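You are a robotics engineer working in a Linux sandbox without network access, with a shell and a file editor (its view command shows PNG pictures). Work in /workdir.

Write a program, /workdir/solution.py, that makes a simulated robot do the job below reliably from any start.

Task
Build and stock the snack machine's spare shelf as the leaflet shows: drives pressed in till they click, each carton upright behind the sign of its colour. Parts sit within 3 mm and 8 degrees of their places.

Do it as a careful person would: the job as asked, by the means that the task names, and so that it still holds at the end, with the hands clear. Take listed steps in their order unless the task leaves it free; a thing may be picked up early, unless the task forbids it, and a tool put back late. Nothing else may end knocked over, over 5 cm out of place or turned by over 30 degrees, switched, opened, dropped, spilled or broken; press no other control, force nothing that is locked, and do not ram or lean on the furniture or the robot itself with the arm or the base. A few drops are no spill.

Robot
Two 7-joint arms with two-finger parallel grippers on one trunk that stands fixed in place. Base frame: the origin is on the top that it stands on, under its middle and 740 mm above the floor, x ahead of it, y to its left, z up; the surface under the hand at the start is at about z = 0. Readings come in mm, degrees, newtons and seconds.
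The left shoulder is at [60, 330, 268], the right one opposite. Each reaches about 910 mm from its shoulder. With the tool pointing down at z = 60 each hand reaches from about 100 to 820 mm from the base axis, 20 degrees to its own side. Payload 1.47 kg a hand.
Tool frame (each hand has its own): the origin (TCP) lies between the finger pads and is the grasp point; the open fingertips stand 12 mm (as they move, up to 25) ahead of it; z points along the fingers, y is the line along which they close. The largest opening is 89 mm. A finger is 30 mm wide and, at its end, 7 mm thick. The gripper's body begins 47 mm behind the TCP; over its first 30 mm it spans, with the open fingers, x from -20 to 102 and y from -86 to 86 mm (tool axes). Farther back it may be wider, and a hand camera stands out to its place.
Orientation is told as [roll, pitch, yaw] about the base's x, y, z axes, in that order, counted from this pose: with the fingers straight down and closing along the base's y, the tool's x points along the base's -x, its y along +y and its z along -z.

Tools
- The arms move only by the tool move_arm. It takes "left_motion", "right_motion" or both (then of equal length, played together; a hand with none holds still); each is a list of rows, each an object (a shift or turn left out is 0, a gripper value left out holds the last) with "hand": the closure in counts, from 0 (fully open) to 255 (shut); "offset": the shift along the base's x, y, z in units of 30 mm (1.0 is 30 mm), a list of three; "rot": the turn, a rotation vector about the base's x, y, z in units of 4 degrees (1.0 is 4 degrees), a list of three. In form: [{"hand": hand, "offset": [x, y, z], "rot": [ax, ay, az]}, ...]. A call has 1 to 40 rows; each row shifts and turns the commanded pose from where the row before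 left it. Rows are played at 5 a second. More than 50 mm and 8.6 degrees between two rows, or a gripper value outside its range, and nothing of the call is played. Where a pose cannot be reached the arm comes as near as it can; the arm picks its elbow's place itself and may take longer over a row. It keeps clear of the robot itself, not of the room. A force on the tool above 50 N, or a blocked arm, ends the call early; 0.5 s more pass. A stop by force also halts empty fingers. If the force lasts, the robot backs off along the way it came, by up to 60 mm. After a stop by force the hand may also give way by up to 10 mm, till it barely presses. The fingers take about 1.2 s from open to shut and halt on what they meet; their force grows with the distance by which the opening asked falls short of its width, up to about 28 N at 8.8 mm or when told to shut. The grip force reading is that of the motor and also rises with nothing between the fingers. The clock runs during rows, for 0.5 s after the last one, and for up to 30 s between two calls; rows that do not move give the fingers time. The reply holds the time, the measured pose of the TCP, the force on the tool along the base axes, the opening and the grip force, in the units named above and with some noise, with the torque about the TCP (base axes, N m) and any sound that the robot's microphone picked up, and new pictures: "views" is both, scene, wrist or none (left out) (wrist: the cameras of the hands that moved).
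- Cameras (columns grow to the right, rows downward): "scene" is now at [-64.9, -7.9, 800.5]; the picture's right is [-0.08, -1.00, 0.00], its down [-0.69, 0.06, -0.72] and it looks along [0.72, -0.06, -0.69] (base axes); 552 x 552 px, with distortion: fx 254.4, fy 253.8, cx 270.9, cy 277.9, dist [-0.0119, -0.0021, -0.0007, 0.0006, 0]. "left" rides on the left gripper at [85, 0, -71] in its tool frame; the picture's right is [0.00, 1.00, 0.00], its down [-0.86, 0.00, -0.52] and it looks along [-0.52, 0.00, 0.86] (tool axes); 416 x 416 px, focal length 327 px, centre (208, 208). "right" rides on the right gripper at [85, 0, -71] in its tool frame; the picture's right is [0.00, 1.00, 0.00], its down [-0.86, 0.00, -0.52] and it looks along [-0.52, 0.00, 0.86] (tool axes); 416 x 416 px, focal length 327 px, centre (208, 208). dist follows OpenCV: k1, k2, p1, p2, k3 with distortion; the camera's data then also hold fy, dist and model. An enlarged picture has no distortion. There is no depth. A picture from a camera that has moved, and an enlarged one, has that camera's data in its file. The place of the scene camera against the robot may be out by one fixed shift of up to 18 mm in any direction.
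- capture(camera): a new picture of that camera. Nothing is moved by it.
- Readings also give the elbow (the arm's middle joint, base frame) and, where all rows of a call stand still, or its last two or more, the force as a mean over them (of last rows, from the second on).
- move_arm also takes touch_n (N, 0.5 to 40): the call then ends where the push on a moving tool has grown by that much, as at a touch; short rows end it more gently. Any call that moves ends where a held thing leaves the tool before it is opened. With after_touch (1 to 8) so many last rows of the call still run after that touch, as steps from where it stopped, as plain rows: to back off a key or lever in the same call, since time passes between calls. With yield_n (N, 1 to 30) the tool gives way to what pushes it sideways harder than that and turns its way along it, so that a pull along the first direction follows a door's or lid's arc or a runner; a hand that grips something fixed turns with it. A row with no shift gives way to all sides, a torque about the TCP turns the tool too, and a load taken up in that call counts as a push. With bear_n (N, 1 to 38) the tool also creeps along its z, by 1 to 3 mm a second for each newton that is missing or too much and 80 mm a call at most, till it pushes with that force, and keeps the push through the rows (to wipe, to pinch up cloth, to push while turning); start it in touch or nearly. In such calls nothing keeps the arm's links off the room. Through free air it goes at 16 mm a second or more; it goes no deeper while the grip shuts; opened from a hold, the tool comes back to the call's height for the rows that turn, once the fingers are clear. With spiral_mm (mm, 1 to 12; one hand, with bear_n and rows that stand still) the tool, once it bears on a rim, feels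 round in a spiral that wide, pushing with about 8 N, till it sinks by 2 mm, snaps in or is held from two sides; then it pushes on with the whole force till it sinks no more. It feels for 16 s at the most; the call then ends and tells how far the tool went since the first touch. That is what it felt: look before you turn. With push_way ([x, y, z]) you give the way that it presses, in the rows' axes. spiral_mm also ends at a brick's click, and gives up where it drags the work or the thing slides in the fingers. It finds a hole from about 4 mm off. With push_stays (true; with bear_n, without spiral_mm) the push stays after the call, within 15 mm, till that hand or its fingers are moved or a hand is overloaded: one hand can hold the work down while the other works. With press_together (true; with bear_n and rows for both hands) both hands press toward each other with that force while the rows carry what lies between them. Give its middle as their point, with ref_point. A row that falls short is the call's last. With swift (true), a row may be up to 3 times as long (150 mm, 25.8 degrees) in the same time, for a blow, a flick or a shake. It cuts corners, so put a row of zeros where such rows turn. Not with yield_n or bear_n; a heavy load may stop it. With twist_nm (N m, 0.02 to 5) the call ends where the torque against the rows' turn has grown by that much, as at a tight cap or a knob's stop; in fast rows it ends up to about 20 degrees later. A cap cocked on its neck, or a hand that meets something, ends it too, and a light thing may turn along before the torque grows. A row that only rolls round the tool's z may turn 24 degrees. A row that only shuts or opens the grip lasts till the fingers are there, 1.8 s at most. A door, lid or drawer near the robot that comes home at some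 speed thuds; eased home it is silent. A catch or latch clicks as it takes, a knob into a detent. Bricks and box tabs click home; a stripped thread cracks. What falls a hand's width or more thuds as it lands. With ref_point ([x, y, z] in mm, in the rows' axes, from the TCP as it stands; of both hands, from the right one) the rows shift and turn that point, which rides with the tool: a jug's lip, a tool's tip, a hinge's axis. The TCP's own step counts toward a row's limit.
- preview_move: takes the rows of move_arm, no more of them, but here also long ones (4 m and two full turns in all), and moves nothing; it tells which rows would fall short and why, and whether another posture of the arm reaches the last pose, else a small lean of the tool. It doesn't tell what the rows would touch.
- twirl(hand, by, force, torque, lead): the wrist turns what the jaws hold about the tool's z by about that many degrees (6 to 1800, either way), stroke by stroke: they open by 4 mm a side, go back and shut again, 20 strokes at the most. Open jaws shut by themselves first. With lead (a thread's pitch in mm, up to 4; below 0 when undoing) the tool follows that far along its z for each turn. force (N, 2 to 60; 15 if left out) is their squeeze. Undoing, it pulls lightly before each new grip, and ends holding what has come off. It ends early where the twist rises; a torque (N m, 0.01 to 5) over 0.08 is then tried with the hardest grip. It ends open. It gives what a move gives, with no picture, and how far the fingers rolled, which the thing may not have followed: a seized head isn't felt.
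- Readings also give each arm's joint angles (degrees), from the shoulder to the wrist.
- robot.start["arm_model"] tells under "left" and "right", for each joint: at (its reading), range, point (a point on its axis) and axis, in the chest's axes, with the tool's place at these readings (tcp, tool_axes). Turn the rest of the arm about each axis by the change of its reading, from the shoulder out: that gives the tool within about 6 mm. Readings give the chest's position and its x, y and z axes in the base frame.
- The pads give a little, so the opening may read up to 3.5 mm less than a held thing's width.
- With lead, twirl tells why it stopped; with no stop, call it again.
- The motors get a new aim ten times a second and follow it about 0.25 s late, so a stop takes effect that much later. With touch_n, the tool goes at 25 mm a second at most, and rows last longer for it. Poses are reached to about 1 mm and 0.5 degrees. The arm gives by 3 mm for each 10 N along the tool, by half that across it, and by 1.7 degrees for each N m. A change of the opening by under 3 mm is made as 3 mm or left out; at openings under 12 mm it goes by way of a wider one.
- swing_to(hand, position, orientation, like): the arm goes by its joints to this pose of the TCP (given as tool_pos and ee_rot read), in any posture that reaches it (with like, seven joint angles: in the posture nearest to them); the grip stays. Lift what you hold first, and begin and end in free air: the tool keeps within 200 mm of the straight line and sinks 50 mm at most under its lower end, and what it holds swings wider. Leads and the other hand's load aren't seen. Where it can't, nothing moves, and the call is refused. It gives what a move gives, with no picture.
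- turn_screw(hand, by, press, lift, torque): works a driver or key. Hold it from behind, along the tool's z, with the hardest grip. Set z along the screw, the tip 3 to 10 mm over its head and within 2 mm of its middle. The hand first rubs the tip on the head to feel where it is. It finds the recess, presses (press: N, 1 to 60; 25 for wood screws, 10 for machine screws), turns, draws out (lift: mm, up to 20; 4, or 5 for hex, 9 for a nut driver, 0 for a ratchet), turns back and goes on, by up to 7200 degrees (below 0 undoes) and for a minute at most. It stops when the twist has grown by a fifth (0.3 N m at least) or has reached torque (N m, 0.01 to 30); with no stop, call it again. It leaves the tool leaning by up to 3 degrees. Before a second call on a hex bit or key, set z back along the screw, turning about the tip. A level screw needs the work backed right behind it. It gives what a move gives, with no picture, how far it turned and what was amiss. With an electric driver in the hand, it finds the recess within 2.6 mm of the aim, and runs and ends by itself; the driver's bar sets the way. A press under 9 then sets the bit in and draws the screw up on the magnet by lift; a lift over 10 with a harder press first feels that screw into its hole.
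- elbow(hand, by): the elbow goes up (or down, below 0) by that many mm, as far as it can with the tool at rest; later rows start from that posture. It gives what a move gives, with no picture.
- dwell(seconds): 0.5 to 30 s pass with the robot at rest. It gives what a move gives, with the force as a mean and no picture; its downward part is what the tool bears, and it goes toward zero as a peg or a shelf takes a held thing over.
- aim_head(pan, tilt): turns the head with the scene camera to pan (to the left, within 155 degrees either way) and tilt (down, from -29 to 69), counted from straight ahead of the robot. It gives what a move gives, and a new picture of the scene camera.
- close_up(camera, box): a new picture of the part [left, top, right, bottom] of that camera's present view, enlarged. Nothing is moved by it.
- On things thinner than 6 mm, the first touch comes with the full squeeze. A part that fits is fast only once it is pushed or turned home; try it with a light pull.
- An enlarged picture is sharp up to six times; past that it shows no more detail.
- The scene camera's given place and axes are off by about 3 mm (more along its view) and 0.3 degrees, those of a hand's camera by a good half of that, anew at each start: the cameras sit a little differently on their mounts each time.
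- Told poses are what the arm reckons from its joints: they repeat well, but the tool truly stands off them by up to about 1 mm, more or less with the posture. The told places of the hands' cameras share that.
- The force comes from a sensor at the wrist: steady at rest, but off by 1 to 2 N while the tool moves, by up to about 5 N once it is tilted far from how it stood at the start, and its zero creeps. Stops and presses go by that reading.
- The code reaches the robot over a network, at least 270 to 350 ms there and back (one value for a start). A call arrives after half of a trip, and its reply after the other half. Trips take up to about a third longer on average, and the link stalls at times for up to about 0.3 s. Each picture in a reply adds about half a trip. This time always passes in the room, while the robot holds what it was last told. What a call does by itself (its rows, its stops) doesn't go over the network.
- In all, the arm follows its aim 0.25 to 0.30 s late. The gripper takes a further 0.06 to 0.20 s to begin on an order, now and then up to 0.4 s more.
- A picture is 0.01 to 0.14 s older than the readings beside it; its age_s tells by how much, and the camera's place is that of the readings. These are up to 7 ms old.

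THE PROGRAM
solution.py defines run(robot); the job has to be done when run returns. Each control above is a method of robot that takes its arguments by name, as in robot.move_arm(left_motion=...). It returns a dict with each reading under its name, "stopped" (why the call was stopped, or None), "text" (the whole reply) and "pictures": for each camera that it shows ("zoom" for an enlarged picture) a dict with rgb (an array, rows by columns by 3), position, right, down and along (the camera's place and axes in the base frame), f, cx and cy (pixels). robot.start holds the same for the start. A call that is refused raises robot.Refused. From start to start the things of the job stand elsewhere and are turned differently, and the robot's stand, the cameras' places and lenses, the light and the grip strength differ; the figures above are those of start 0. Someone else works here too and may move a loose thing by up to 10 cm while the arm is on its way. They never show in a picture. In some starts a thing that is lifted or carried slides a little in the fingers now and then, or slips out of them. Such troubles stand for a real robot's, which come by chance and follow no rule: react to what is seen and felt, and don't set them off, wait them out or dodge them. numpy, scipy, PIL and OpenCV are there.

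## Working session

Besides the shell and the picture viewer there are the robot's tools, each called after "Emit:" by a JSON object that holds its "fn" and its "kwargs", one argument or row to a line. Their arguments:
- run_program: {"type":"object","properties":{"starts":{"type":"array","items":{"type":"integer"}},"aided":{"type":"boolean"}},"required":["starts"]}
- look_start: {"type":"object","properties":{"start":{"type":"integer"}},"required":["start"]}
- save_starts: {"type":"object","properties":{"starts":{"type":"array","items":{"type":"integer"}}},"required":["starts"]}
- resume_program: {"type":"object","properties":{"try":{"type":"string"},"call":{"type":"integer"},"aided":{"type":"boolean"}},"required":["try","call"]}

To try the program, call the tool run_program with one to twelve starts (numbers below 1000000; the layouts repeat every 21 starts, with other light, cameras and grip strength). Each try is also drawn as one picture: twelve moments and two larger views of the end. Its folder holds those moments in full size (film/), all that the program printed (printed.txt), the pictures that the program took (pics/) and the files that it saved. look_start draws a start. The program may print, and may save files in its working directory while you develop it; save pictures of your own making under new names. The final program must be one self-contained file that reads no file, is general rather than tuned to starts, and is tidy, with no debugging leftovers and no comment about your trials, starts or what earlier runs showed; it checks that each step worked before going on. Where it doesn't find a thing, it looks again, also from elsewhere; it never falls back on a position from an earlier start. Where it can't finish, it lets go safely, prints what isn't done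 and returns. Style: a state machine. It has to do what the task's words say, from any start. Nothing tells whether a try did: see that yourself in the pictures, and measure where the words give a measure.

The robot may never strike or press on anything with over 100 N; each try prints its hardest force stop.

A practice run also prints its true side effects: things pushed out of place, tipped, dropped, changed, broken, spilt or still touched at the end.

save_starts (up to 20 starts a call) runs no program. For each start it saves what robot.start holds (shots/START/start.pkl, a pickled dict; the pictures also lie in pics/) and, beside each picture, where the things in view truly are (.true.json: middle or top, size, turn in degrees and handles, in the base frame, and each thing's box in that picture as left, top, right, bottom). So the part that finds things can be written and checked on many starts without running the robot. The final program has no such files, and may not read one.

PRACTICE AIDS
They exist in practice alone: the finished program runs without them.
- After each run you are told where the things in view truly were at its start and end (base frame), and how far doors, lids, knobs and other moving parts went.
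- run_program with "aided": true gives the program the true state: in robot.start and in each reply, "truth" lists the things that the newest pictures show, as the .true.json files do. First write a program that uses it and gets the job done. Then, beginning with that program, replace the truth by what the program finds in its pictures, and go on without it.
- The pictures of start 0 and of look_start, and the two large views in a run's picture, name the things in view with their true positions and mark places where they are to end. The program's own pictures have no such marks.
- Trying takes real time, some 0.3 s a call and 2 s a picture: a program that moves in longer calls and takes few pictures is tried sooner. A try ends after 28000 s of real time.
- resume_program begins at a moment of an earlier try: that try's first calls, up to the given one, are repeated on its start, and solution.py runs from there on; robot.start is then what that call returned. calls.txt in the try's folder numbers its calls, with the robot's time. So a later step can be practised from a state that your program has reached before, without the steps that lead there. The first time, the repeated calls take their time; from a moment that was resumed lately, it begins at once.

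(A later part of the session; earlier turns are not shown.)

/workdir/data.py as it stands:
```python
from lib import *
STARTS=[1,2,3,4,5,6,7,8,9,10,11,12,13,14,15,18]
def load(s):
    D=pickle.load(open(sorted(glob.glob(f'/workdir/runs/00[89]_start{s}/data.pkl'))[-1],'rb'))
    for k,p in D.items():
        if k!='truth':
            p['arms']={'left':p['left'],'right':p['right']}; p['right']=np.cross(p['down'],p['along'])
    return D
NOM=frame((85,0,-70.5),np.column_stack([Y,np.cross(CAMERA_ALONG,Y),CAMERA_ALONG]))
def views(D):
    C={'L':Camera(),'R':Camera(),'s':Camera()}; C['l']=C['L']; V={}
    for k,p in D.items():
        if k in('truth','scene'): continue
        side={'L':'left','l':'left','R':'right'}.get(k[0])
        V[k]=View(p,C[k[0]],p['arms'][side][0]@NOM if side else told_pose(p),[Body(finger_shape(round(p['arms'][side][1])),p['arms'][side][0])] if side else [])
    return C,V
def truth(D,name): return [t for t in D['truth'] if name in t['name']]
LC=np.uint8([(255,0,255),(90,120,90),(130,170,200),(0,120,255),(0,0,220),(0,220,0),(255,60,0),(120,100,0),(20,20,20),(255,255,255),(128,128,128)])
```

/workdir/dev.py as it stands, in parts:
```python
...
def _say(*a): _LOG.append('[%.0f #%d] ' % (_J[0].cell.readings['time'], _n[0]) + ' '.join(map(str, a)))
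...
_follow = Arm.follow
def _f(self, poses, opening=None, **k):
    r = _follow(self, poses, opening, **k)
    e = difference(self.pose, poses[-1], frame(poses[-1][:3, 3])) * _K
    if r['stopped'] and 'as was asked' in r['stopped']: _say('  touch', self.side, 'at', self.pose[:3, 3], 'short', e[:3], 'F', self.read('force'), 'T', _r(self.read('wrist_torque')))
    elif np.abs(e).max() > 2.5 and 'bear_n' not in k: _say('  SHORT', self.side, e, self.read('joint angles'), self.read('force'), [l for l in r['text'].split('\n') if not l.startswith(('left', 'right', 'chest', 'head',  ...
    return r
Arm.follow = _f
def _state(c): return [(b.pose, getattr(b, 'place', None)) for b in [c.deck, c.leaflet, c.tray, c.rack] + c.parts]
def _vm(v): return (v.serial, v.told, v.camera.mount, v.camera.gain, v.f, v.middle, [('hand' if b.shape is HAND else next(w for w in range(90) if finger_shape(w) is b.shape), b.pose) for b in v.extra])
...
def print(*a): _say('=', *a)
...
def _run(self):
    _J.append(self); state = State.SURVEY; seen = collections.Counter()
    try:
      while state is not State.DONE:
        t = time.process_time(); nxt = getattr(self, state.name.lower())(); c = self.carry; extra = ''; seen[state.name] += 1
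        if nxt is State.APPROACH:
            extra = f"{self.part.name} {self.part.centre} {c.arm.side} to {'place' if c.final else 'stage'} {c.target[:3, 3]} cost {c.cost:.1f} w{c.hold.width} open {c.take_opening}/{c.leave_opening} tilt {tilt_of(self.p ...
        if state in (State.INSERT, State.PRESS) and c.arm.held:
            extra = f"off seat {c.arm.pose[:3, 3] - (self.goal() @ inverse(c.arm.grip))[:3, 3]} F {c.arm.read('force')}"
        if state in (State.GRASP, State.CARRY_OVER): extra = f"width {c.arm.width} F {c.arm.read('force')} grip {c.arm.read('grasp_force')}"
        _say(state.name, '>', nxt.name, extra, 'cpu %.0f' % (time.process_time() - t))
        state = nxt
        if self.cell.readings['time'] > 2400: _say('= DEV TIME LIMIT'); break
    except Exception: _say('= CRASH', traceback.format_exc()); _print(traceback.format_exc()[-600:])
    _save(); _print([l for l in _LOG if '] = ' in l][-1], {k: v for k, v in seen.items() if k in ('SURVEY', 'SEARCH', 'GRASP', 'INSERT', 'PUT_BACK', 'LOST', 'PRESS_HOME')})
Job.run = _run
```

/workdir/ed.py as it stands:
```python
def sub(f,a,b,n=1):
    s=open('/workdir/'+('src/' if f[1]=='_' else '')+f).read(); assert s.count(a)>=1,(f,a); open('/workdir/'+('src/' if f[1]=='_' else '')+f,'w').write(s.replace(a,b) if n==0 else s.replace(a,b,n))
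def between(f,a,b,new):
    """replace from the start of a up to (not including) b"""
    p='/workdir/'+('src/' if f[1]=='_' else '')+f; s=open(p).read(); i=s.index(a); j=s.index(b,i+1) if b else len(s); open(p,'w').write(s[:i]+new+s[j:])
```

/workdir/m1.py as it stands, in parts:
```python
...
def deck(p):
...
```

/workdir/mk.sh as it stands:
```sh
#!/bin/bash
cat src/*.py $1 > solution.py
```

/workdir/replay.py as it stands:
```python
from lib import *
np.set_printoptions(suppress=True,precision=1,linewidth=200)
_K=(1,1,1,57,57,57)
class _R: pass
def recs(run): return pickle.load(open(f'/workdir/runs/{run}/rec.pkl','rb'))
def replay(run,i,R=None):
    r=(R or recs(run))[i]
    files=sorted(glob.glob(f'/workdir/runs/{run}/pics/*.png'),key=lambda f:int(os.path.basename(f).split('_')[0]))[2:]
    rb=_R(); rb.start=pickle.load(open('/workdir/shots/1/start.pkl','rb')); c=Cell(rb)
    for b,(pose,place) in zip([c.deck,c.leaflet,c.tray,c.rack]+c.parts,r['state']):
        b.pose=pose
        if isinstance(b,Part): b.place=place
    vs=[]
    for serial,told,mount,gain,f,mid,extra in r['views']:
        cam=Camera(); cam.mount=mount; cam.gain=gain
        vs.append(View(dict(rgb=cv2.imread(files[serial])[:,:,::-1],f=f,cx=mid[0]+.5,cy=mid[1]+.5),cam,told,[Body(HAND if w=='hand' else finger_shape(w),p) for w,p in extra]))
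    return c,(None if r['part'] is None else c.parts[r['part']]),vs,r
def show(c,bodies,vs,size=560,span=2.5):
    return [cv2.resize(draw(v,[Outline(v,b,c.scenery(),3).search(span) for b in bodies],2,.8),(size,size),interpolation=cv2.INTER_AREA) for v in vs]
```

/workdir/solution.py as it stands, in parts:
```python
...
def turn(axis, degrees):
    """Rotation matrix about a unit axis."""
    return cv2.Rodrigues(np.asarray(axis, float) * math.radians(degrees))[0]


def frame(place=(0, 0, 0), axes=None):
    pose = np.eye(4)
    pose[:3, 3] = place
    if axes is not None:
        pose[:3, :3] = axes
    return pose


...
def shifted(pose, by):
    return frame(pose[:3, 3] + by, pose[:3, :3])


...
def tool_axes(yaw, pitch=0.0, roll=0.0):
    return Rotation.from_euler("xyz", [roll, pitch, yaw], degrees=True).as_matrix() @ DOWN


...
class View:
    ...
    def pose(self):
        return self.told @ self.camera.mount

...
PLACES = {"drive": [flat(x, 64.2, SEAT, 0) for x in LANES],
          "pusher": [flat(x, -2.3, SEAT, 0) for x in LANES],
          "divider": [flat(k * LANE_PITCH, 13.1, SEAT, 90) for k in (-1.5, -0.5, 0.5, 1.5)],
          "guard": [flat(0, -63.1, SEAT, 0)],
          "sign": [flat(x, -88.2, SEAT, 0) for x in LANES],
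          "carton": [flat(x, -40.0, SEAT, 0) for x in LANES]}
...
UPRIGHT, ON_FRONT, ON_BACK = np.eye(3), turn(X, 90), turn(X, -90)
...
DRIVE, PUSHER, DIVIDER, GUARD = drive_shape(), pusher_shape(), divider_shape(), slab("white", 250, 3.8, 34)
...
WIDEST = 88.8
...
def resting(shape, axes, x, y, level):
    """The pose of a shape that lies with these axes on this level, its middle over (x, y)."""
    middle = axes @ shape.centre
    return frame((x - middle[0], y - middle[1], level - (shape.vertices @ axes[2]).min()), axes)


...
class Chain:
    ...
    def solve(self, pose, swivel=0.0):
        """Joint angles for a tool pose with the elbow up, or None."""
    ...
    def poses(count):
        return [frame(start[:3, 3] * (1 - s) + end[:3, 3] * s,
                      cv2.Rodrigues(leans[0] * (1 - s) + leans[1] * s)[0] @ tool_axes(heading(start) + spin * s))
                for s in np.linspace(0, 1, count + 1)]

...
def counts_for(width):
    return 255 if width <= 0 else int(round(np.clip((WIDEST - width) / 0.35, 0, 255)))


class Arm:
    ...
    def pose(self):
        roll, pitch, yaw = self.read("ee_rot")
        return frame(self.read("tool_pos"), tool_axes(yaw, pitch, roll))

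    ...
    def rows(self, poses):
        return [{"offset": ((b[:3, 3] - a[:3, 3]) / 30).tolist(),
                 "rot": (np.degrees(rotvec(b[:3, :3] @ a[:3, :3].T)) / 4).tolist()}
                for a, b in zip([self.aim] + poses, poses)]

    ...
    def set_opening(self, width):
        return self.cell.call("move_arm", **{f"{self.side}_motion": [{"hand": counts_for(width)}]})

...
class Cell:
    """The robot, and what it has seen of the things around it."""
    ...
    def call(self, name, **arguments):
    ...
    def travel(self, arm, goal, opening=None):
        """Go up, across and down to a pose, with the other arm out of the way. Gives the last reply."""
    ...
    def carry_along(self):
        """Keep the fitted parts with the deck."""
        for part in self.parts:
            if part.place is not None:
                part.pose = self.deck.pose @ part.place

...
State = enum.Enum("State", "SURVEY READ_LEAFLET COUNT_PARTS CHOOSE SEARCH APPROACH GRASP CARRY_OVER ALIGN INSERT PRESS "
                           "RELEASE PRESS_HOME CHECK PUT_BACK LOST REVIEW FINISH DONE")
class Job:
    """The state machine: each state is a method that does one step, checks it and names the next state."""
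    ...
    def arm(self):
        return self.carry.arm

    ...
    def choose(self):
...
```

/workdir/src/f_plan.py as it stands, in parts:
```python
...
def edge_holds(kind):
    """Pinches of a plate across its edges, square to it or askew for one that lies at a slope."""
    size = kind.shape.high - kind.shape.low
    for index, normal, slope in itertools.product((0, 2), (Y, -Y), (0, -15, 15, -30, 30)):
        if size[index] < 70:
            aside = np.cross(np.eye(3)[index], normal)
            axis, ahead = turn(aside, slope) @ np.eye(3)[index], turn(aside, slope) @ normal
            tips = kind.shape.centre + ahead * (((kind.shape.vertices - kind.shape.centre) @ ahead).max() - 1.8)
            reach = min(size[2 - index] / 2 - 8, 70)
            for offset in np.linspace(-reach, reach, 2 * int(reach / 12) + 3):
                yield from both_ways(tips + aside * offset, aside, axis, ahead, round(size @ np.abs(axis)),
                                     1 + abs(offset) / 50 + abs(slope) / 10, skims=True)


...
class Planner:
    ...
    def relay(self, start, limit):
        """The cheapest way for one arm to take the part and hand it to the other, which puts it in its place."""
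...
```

```bash
cd /workdir && python - <<'E'
from ed import *
sub('f_plan.py','1 + abs(offset) / 50 + abs(slope) / 10','1 + abs(offset) / 35 + abs(slope) / 10')
sub('dev.py','''def _f(self, poses, opening=None, **k):
''','''_DROP = {}; _P = {}; _RNG = []; _LIMIT = 2600
_travel = Cell.travel
def _t(self, arm, goal, opening=None, stay_up=False):
    if not _RNG: _RNG.append(np.random.default_rng(int(abs(self.robot.start['left_tool_pos'][0] * 1000 + self.robot.start['right_tool_pos'][1] * 10))))
    if stay_up and arm.held and arm.held not in _DROP and _RNG[0].random() < _P.get(arm.held.kind.name, 0): _DROP[arm.held] = 'now'
    return _travel(self, arm, goal, opening, stay_up)
Cell.travel = _t
def _f(self, poses, opening=None, **k):
    if self.held and _DROP.get(self.held) == 'now':
        _DROP[self.held] = 'done'; i = int(_RNG[0].integers(min(len(poses), 37))); rows = self.rows(poses[:i + 2]); rows[i]['hand'] = counts_for(self.width + 12)
        r = self.cell.call('move_arm', **{self.side + '_motion': rows + [{}] * 2}); self.set_opening(0); self.aim = self.pose
        _say('  INJECTED drop', self.held.name, 'row', i, 'of', len(poses), self.held.centre); return dict(r, stopped='injected')
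''')
sub('dev.py',"> 2400:","> _LIMIT:")
sub('dev.py',"to {'place' if c.final else 'stage'}","to {'place' if c.final else 'relay' if c.relay else 'stage'}")
sub('dev.py',"(State.GRASP, State.CARRY_OVER): extra","(State.GRASP, State.CARRY_OVER, State.HAND_OVER): extra")
sub('dev.py',"'LOST', 'PRESS_HOME')","'LOST', 'PRESS_HOME', 'HAND_OVER')")
sub('dev.py',"def _state(c): return [(b.pose, getattr(b, 'place', None)) for b in [c.deck, c.leaflet, c.tray, c.rack] + c.parts]","def _state(c): return [(b.pose, getattr(b, 'place', None), getattr(b, 'last_seen', None)) for b in [c.deck, c.leaflet, c.tray, c.rack] + c.parts]")
sub('replay.py',"for b,(pose,place) in","for b,(pose,place,*more) in")
sub('replay.py',"b.place=place","b.place=place; b.last_seen=(more or [None])[0]")
E
cat > fake.py <<'E'
from data import *
import sys
np.set_printoptions(suppress=True,precision=1,linewidth=170)
W=pickle.load(open('worlds.pkl','rb'))
class Fake:
    def __init__(s,n):
        s.start=pickle.load(open(f'shots/{n}/start.pkl','rb')); s.r=dict(s.start,stopped=None); s.shut=3
    def move_arm(s,**k):
        s.r=dict(s.r,stopped=None)
        for side in('left','right'):
            for row in k.get(side+'_motion',[]):
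                o=np.array(row.get('offset',[0,0,0]))*30; w=np.array(row.get('rot',[0,0,0]))*4
                assert np.linalg.norm(o)<=50 and np.linalg.norm(w)<=8.6,(o,w)
                s.r[side+'_tool_pos']=s.r[side+'_tool_pos']+o
                s.r[side+'_ee_rot']=(Rotation.from_rotvec(w,degrees=True)*Rotation.from_euler('xyz',s.r[side+'_ee_rot'],degrees=True)).as_euler('xyz',degrees=True)
                if 'hand' in row: s.r[side+'_gripper_width']=s.shut[side] if row['hand']==255 else WIDEST-row['hand']*.35
            if side+'_motion' in k:
                a=getattr(s.job.cell,side); ro,pi,ya=s.r[side+'_ee_rot']; q=a.chain.solve(frame(s.r[side+'_tool_pos'],tool_axes(ya,pi,ro)))
                if q is not None: s.r[side+'_joint angles']=q
                print('   ',side,len(k[side+'_motion']),np.round(s.r[side+'_tool_pos']),np.round(s.r[side+'_ee_rot']),q)
        return s.r
n=int(sys.argv[1]); rb=Fake(n); j=rb.job=Job(rb); c=j.cell; dp,tp,lp,pl=W[n]
c.deck.pose,c.tray.pose,c.rack.pose,c.leaflet.pose=dp,*tp,lp; j.lanes=['blue','red','green']
for k,col,p in pl: next(q for q in c.parts if q.kind.name==k and q.colour==col and q.pose is None).pose=p
for k in('drive','pusher'):
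    for q,place in zip([q for q in c.parts if q.kind.name==k],PLACES[k]): q.place=place
c.carry_along(); d=[q for q in c.parts if q.kind.name=='divider']
for q,place in zip(d[1:],PLACES['divider']): q.place=place
c.carry_along(); d[0].pose=resting(DIVIDER,turn(Z,40)@ON_FRONT,430,-330,16)
print(j.choose()); rb.shut={j.arm.side:48,j.carry.relay.arm.side:3}
c.travel(j.arm,shifted(d[0].pose@j.carry.hold.tool,100*Z),60)
for f in (j.grasp,j.hand_over,j.carry_over,j.put_back): print(f.__name__,f())
E
python fake.py 7 2>&1 | tail -32 | cut -c1-150; ./mk.sh; python -m pyflakes solution.py 2>&1 | head
```

```text
State.APPROACH
    left 19 [420. 430. 370.] [  0.   0. 150.] [-15.5 -19.7   0.  113.5  -0.   86.2 -45.5]
    right 17 [ 386. -367.  141.] [   0.    0. -140.] [ -6.4 -20.4   0.  152.7  -0.   47.7 -46.4]
    right 1 [ 386. -367.  141.] [   0.    0. -140.] [ -6.4 -20.4   0.  152.7  -0.   47.7 -46.4]
    right 27 [ 386. -367.   32.] [   0.    0. -140.] [ -6.4  -1.4   0.  158.   -0.   23.4 -46.4]
    right 1 [ 386. -367.   32.] [   0.    0. -140.] [ -6.4  -1.4   0.  158.   -0.   23.4 -46.4]
    right 3 [ 386. -367.   47.] [   0.    0. -140.] [ -6.4  -4.6   0.  157.8  -0.   26.8 -46.4]
grasp State.HAND_OVER
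    right 29 [567.   7. 153.] [45.  0. -0.] [ 22.6  23.4   0.  108.2  61.9  47.7 158.9]
    left 10 [510.  95. 220.] [ 45.  -0. 180.] [ 11.9   2.9   0.  124.   55.4  57.2 -21.5]
    left 19 [510.  31. 157.] [  45.   -0. -180.] [ 21.2  12.2   0.  123.1  64.4  47.  -26.1]
    left 1 [510.  31. 157.] [  45.   -0. -180.] [ 21.2  12.2   0.  123.1  64.4  47.  -26.1]
    right 1 [567.   7. 153.] [45.  0. -0.] [ 22.6  23.4   0.  108.2  61.9  47.7 158.9]
    right 6 [567. -57. 216.] [45.  0. -0.] [ 14.8  14.4   0.  110.3  55.   56.5 162.2]
hand_over State.CARRY_OVER
    right 26 [ 420. -430.  370.] [   0.    0. -150.] [-15.5 -19.7   0.  113.5  -0.   86.2 -45.5]
    left 23 [557. -93. 135.] [-0.  0.  9.] [  40.4   41.2    0.    73.4   -0.    65.4 -130.6]
    right 14 [ 598. -328.  261.] [  0. -22. 100.] [-8.6 17.1  0.  90.9 21.1 80.1 66.2]
carry_over State.ALIGN
    right 14 [ 420. -430.  370.] [  -0.    0. -150.] [-15.5 -19.7   0.  113.5  -0.   86.2 -45.5]
    left 40 [505. 464. 169.] [ -0.  -0. -24.] [-16.8   2.9   0.  123.7  -0.   53.4 139.4]
    left 6 [500. 520.  84.] [-0.  0.  9.] [-23.4  13.8   0.  125.5  -0.   40.7 165.5]
    left 15 [500. 520.  41.] [-0.  0.  9.] [-23.4  19.2   0.  126.5  -0.   34.2 165.5]
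    left 1 [500. 520.  41.] [-0.  0.  9.] [-23.4  19.2   0.  126.5  -0.   34.2 165.5]
    left 6 [500. 520. 145.] [-0.  0.  9.] [-23.4   7.4   0.  122.3  -0.   50.2 165.6]
put_back State.CHOOSE
python3.13: No module named pyflakes
```

```bash
cd /workdir && sed -i 's/^_DROP = {}; _P = {}; _RNG = \[\]; _LIMIT = 2600/_DROP = {}; _P = dict(drive=.15, pusher=.25, divider=.3, guard=.5, sign=.35, carton=.35); _RNG = []; _LIMIT = 2400/' dev.py && ./mk.sh dev.py && python -c "import solution" && grep -c INJECTED solution.py
```

```text
1
```

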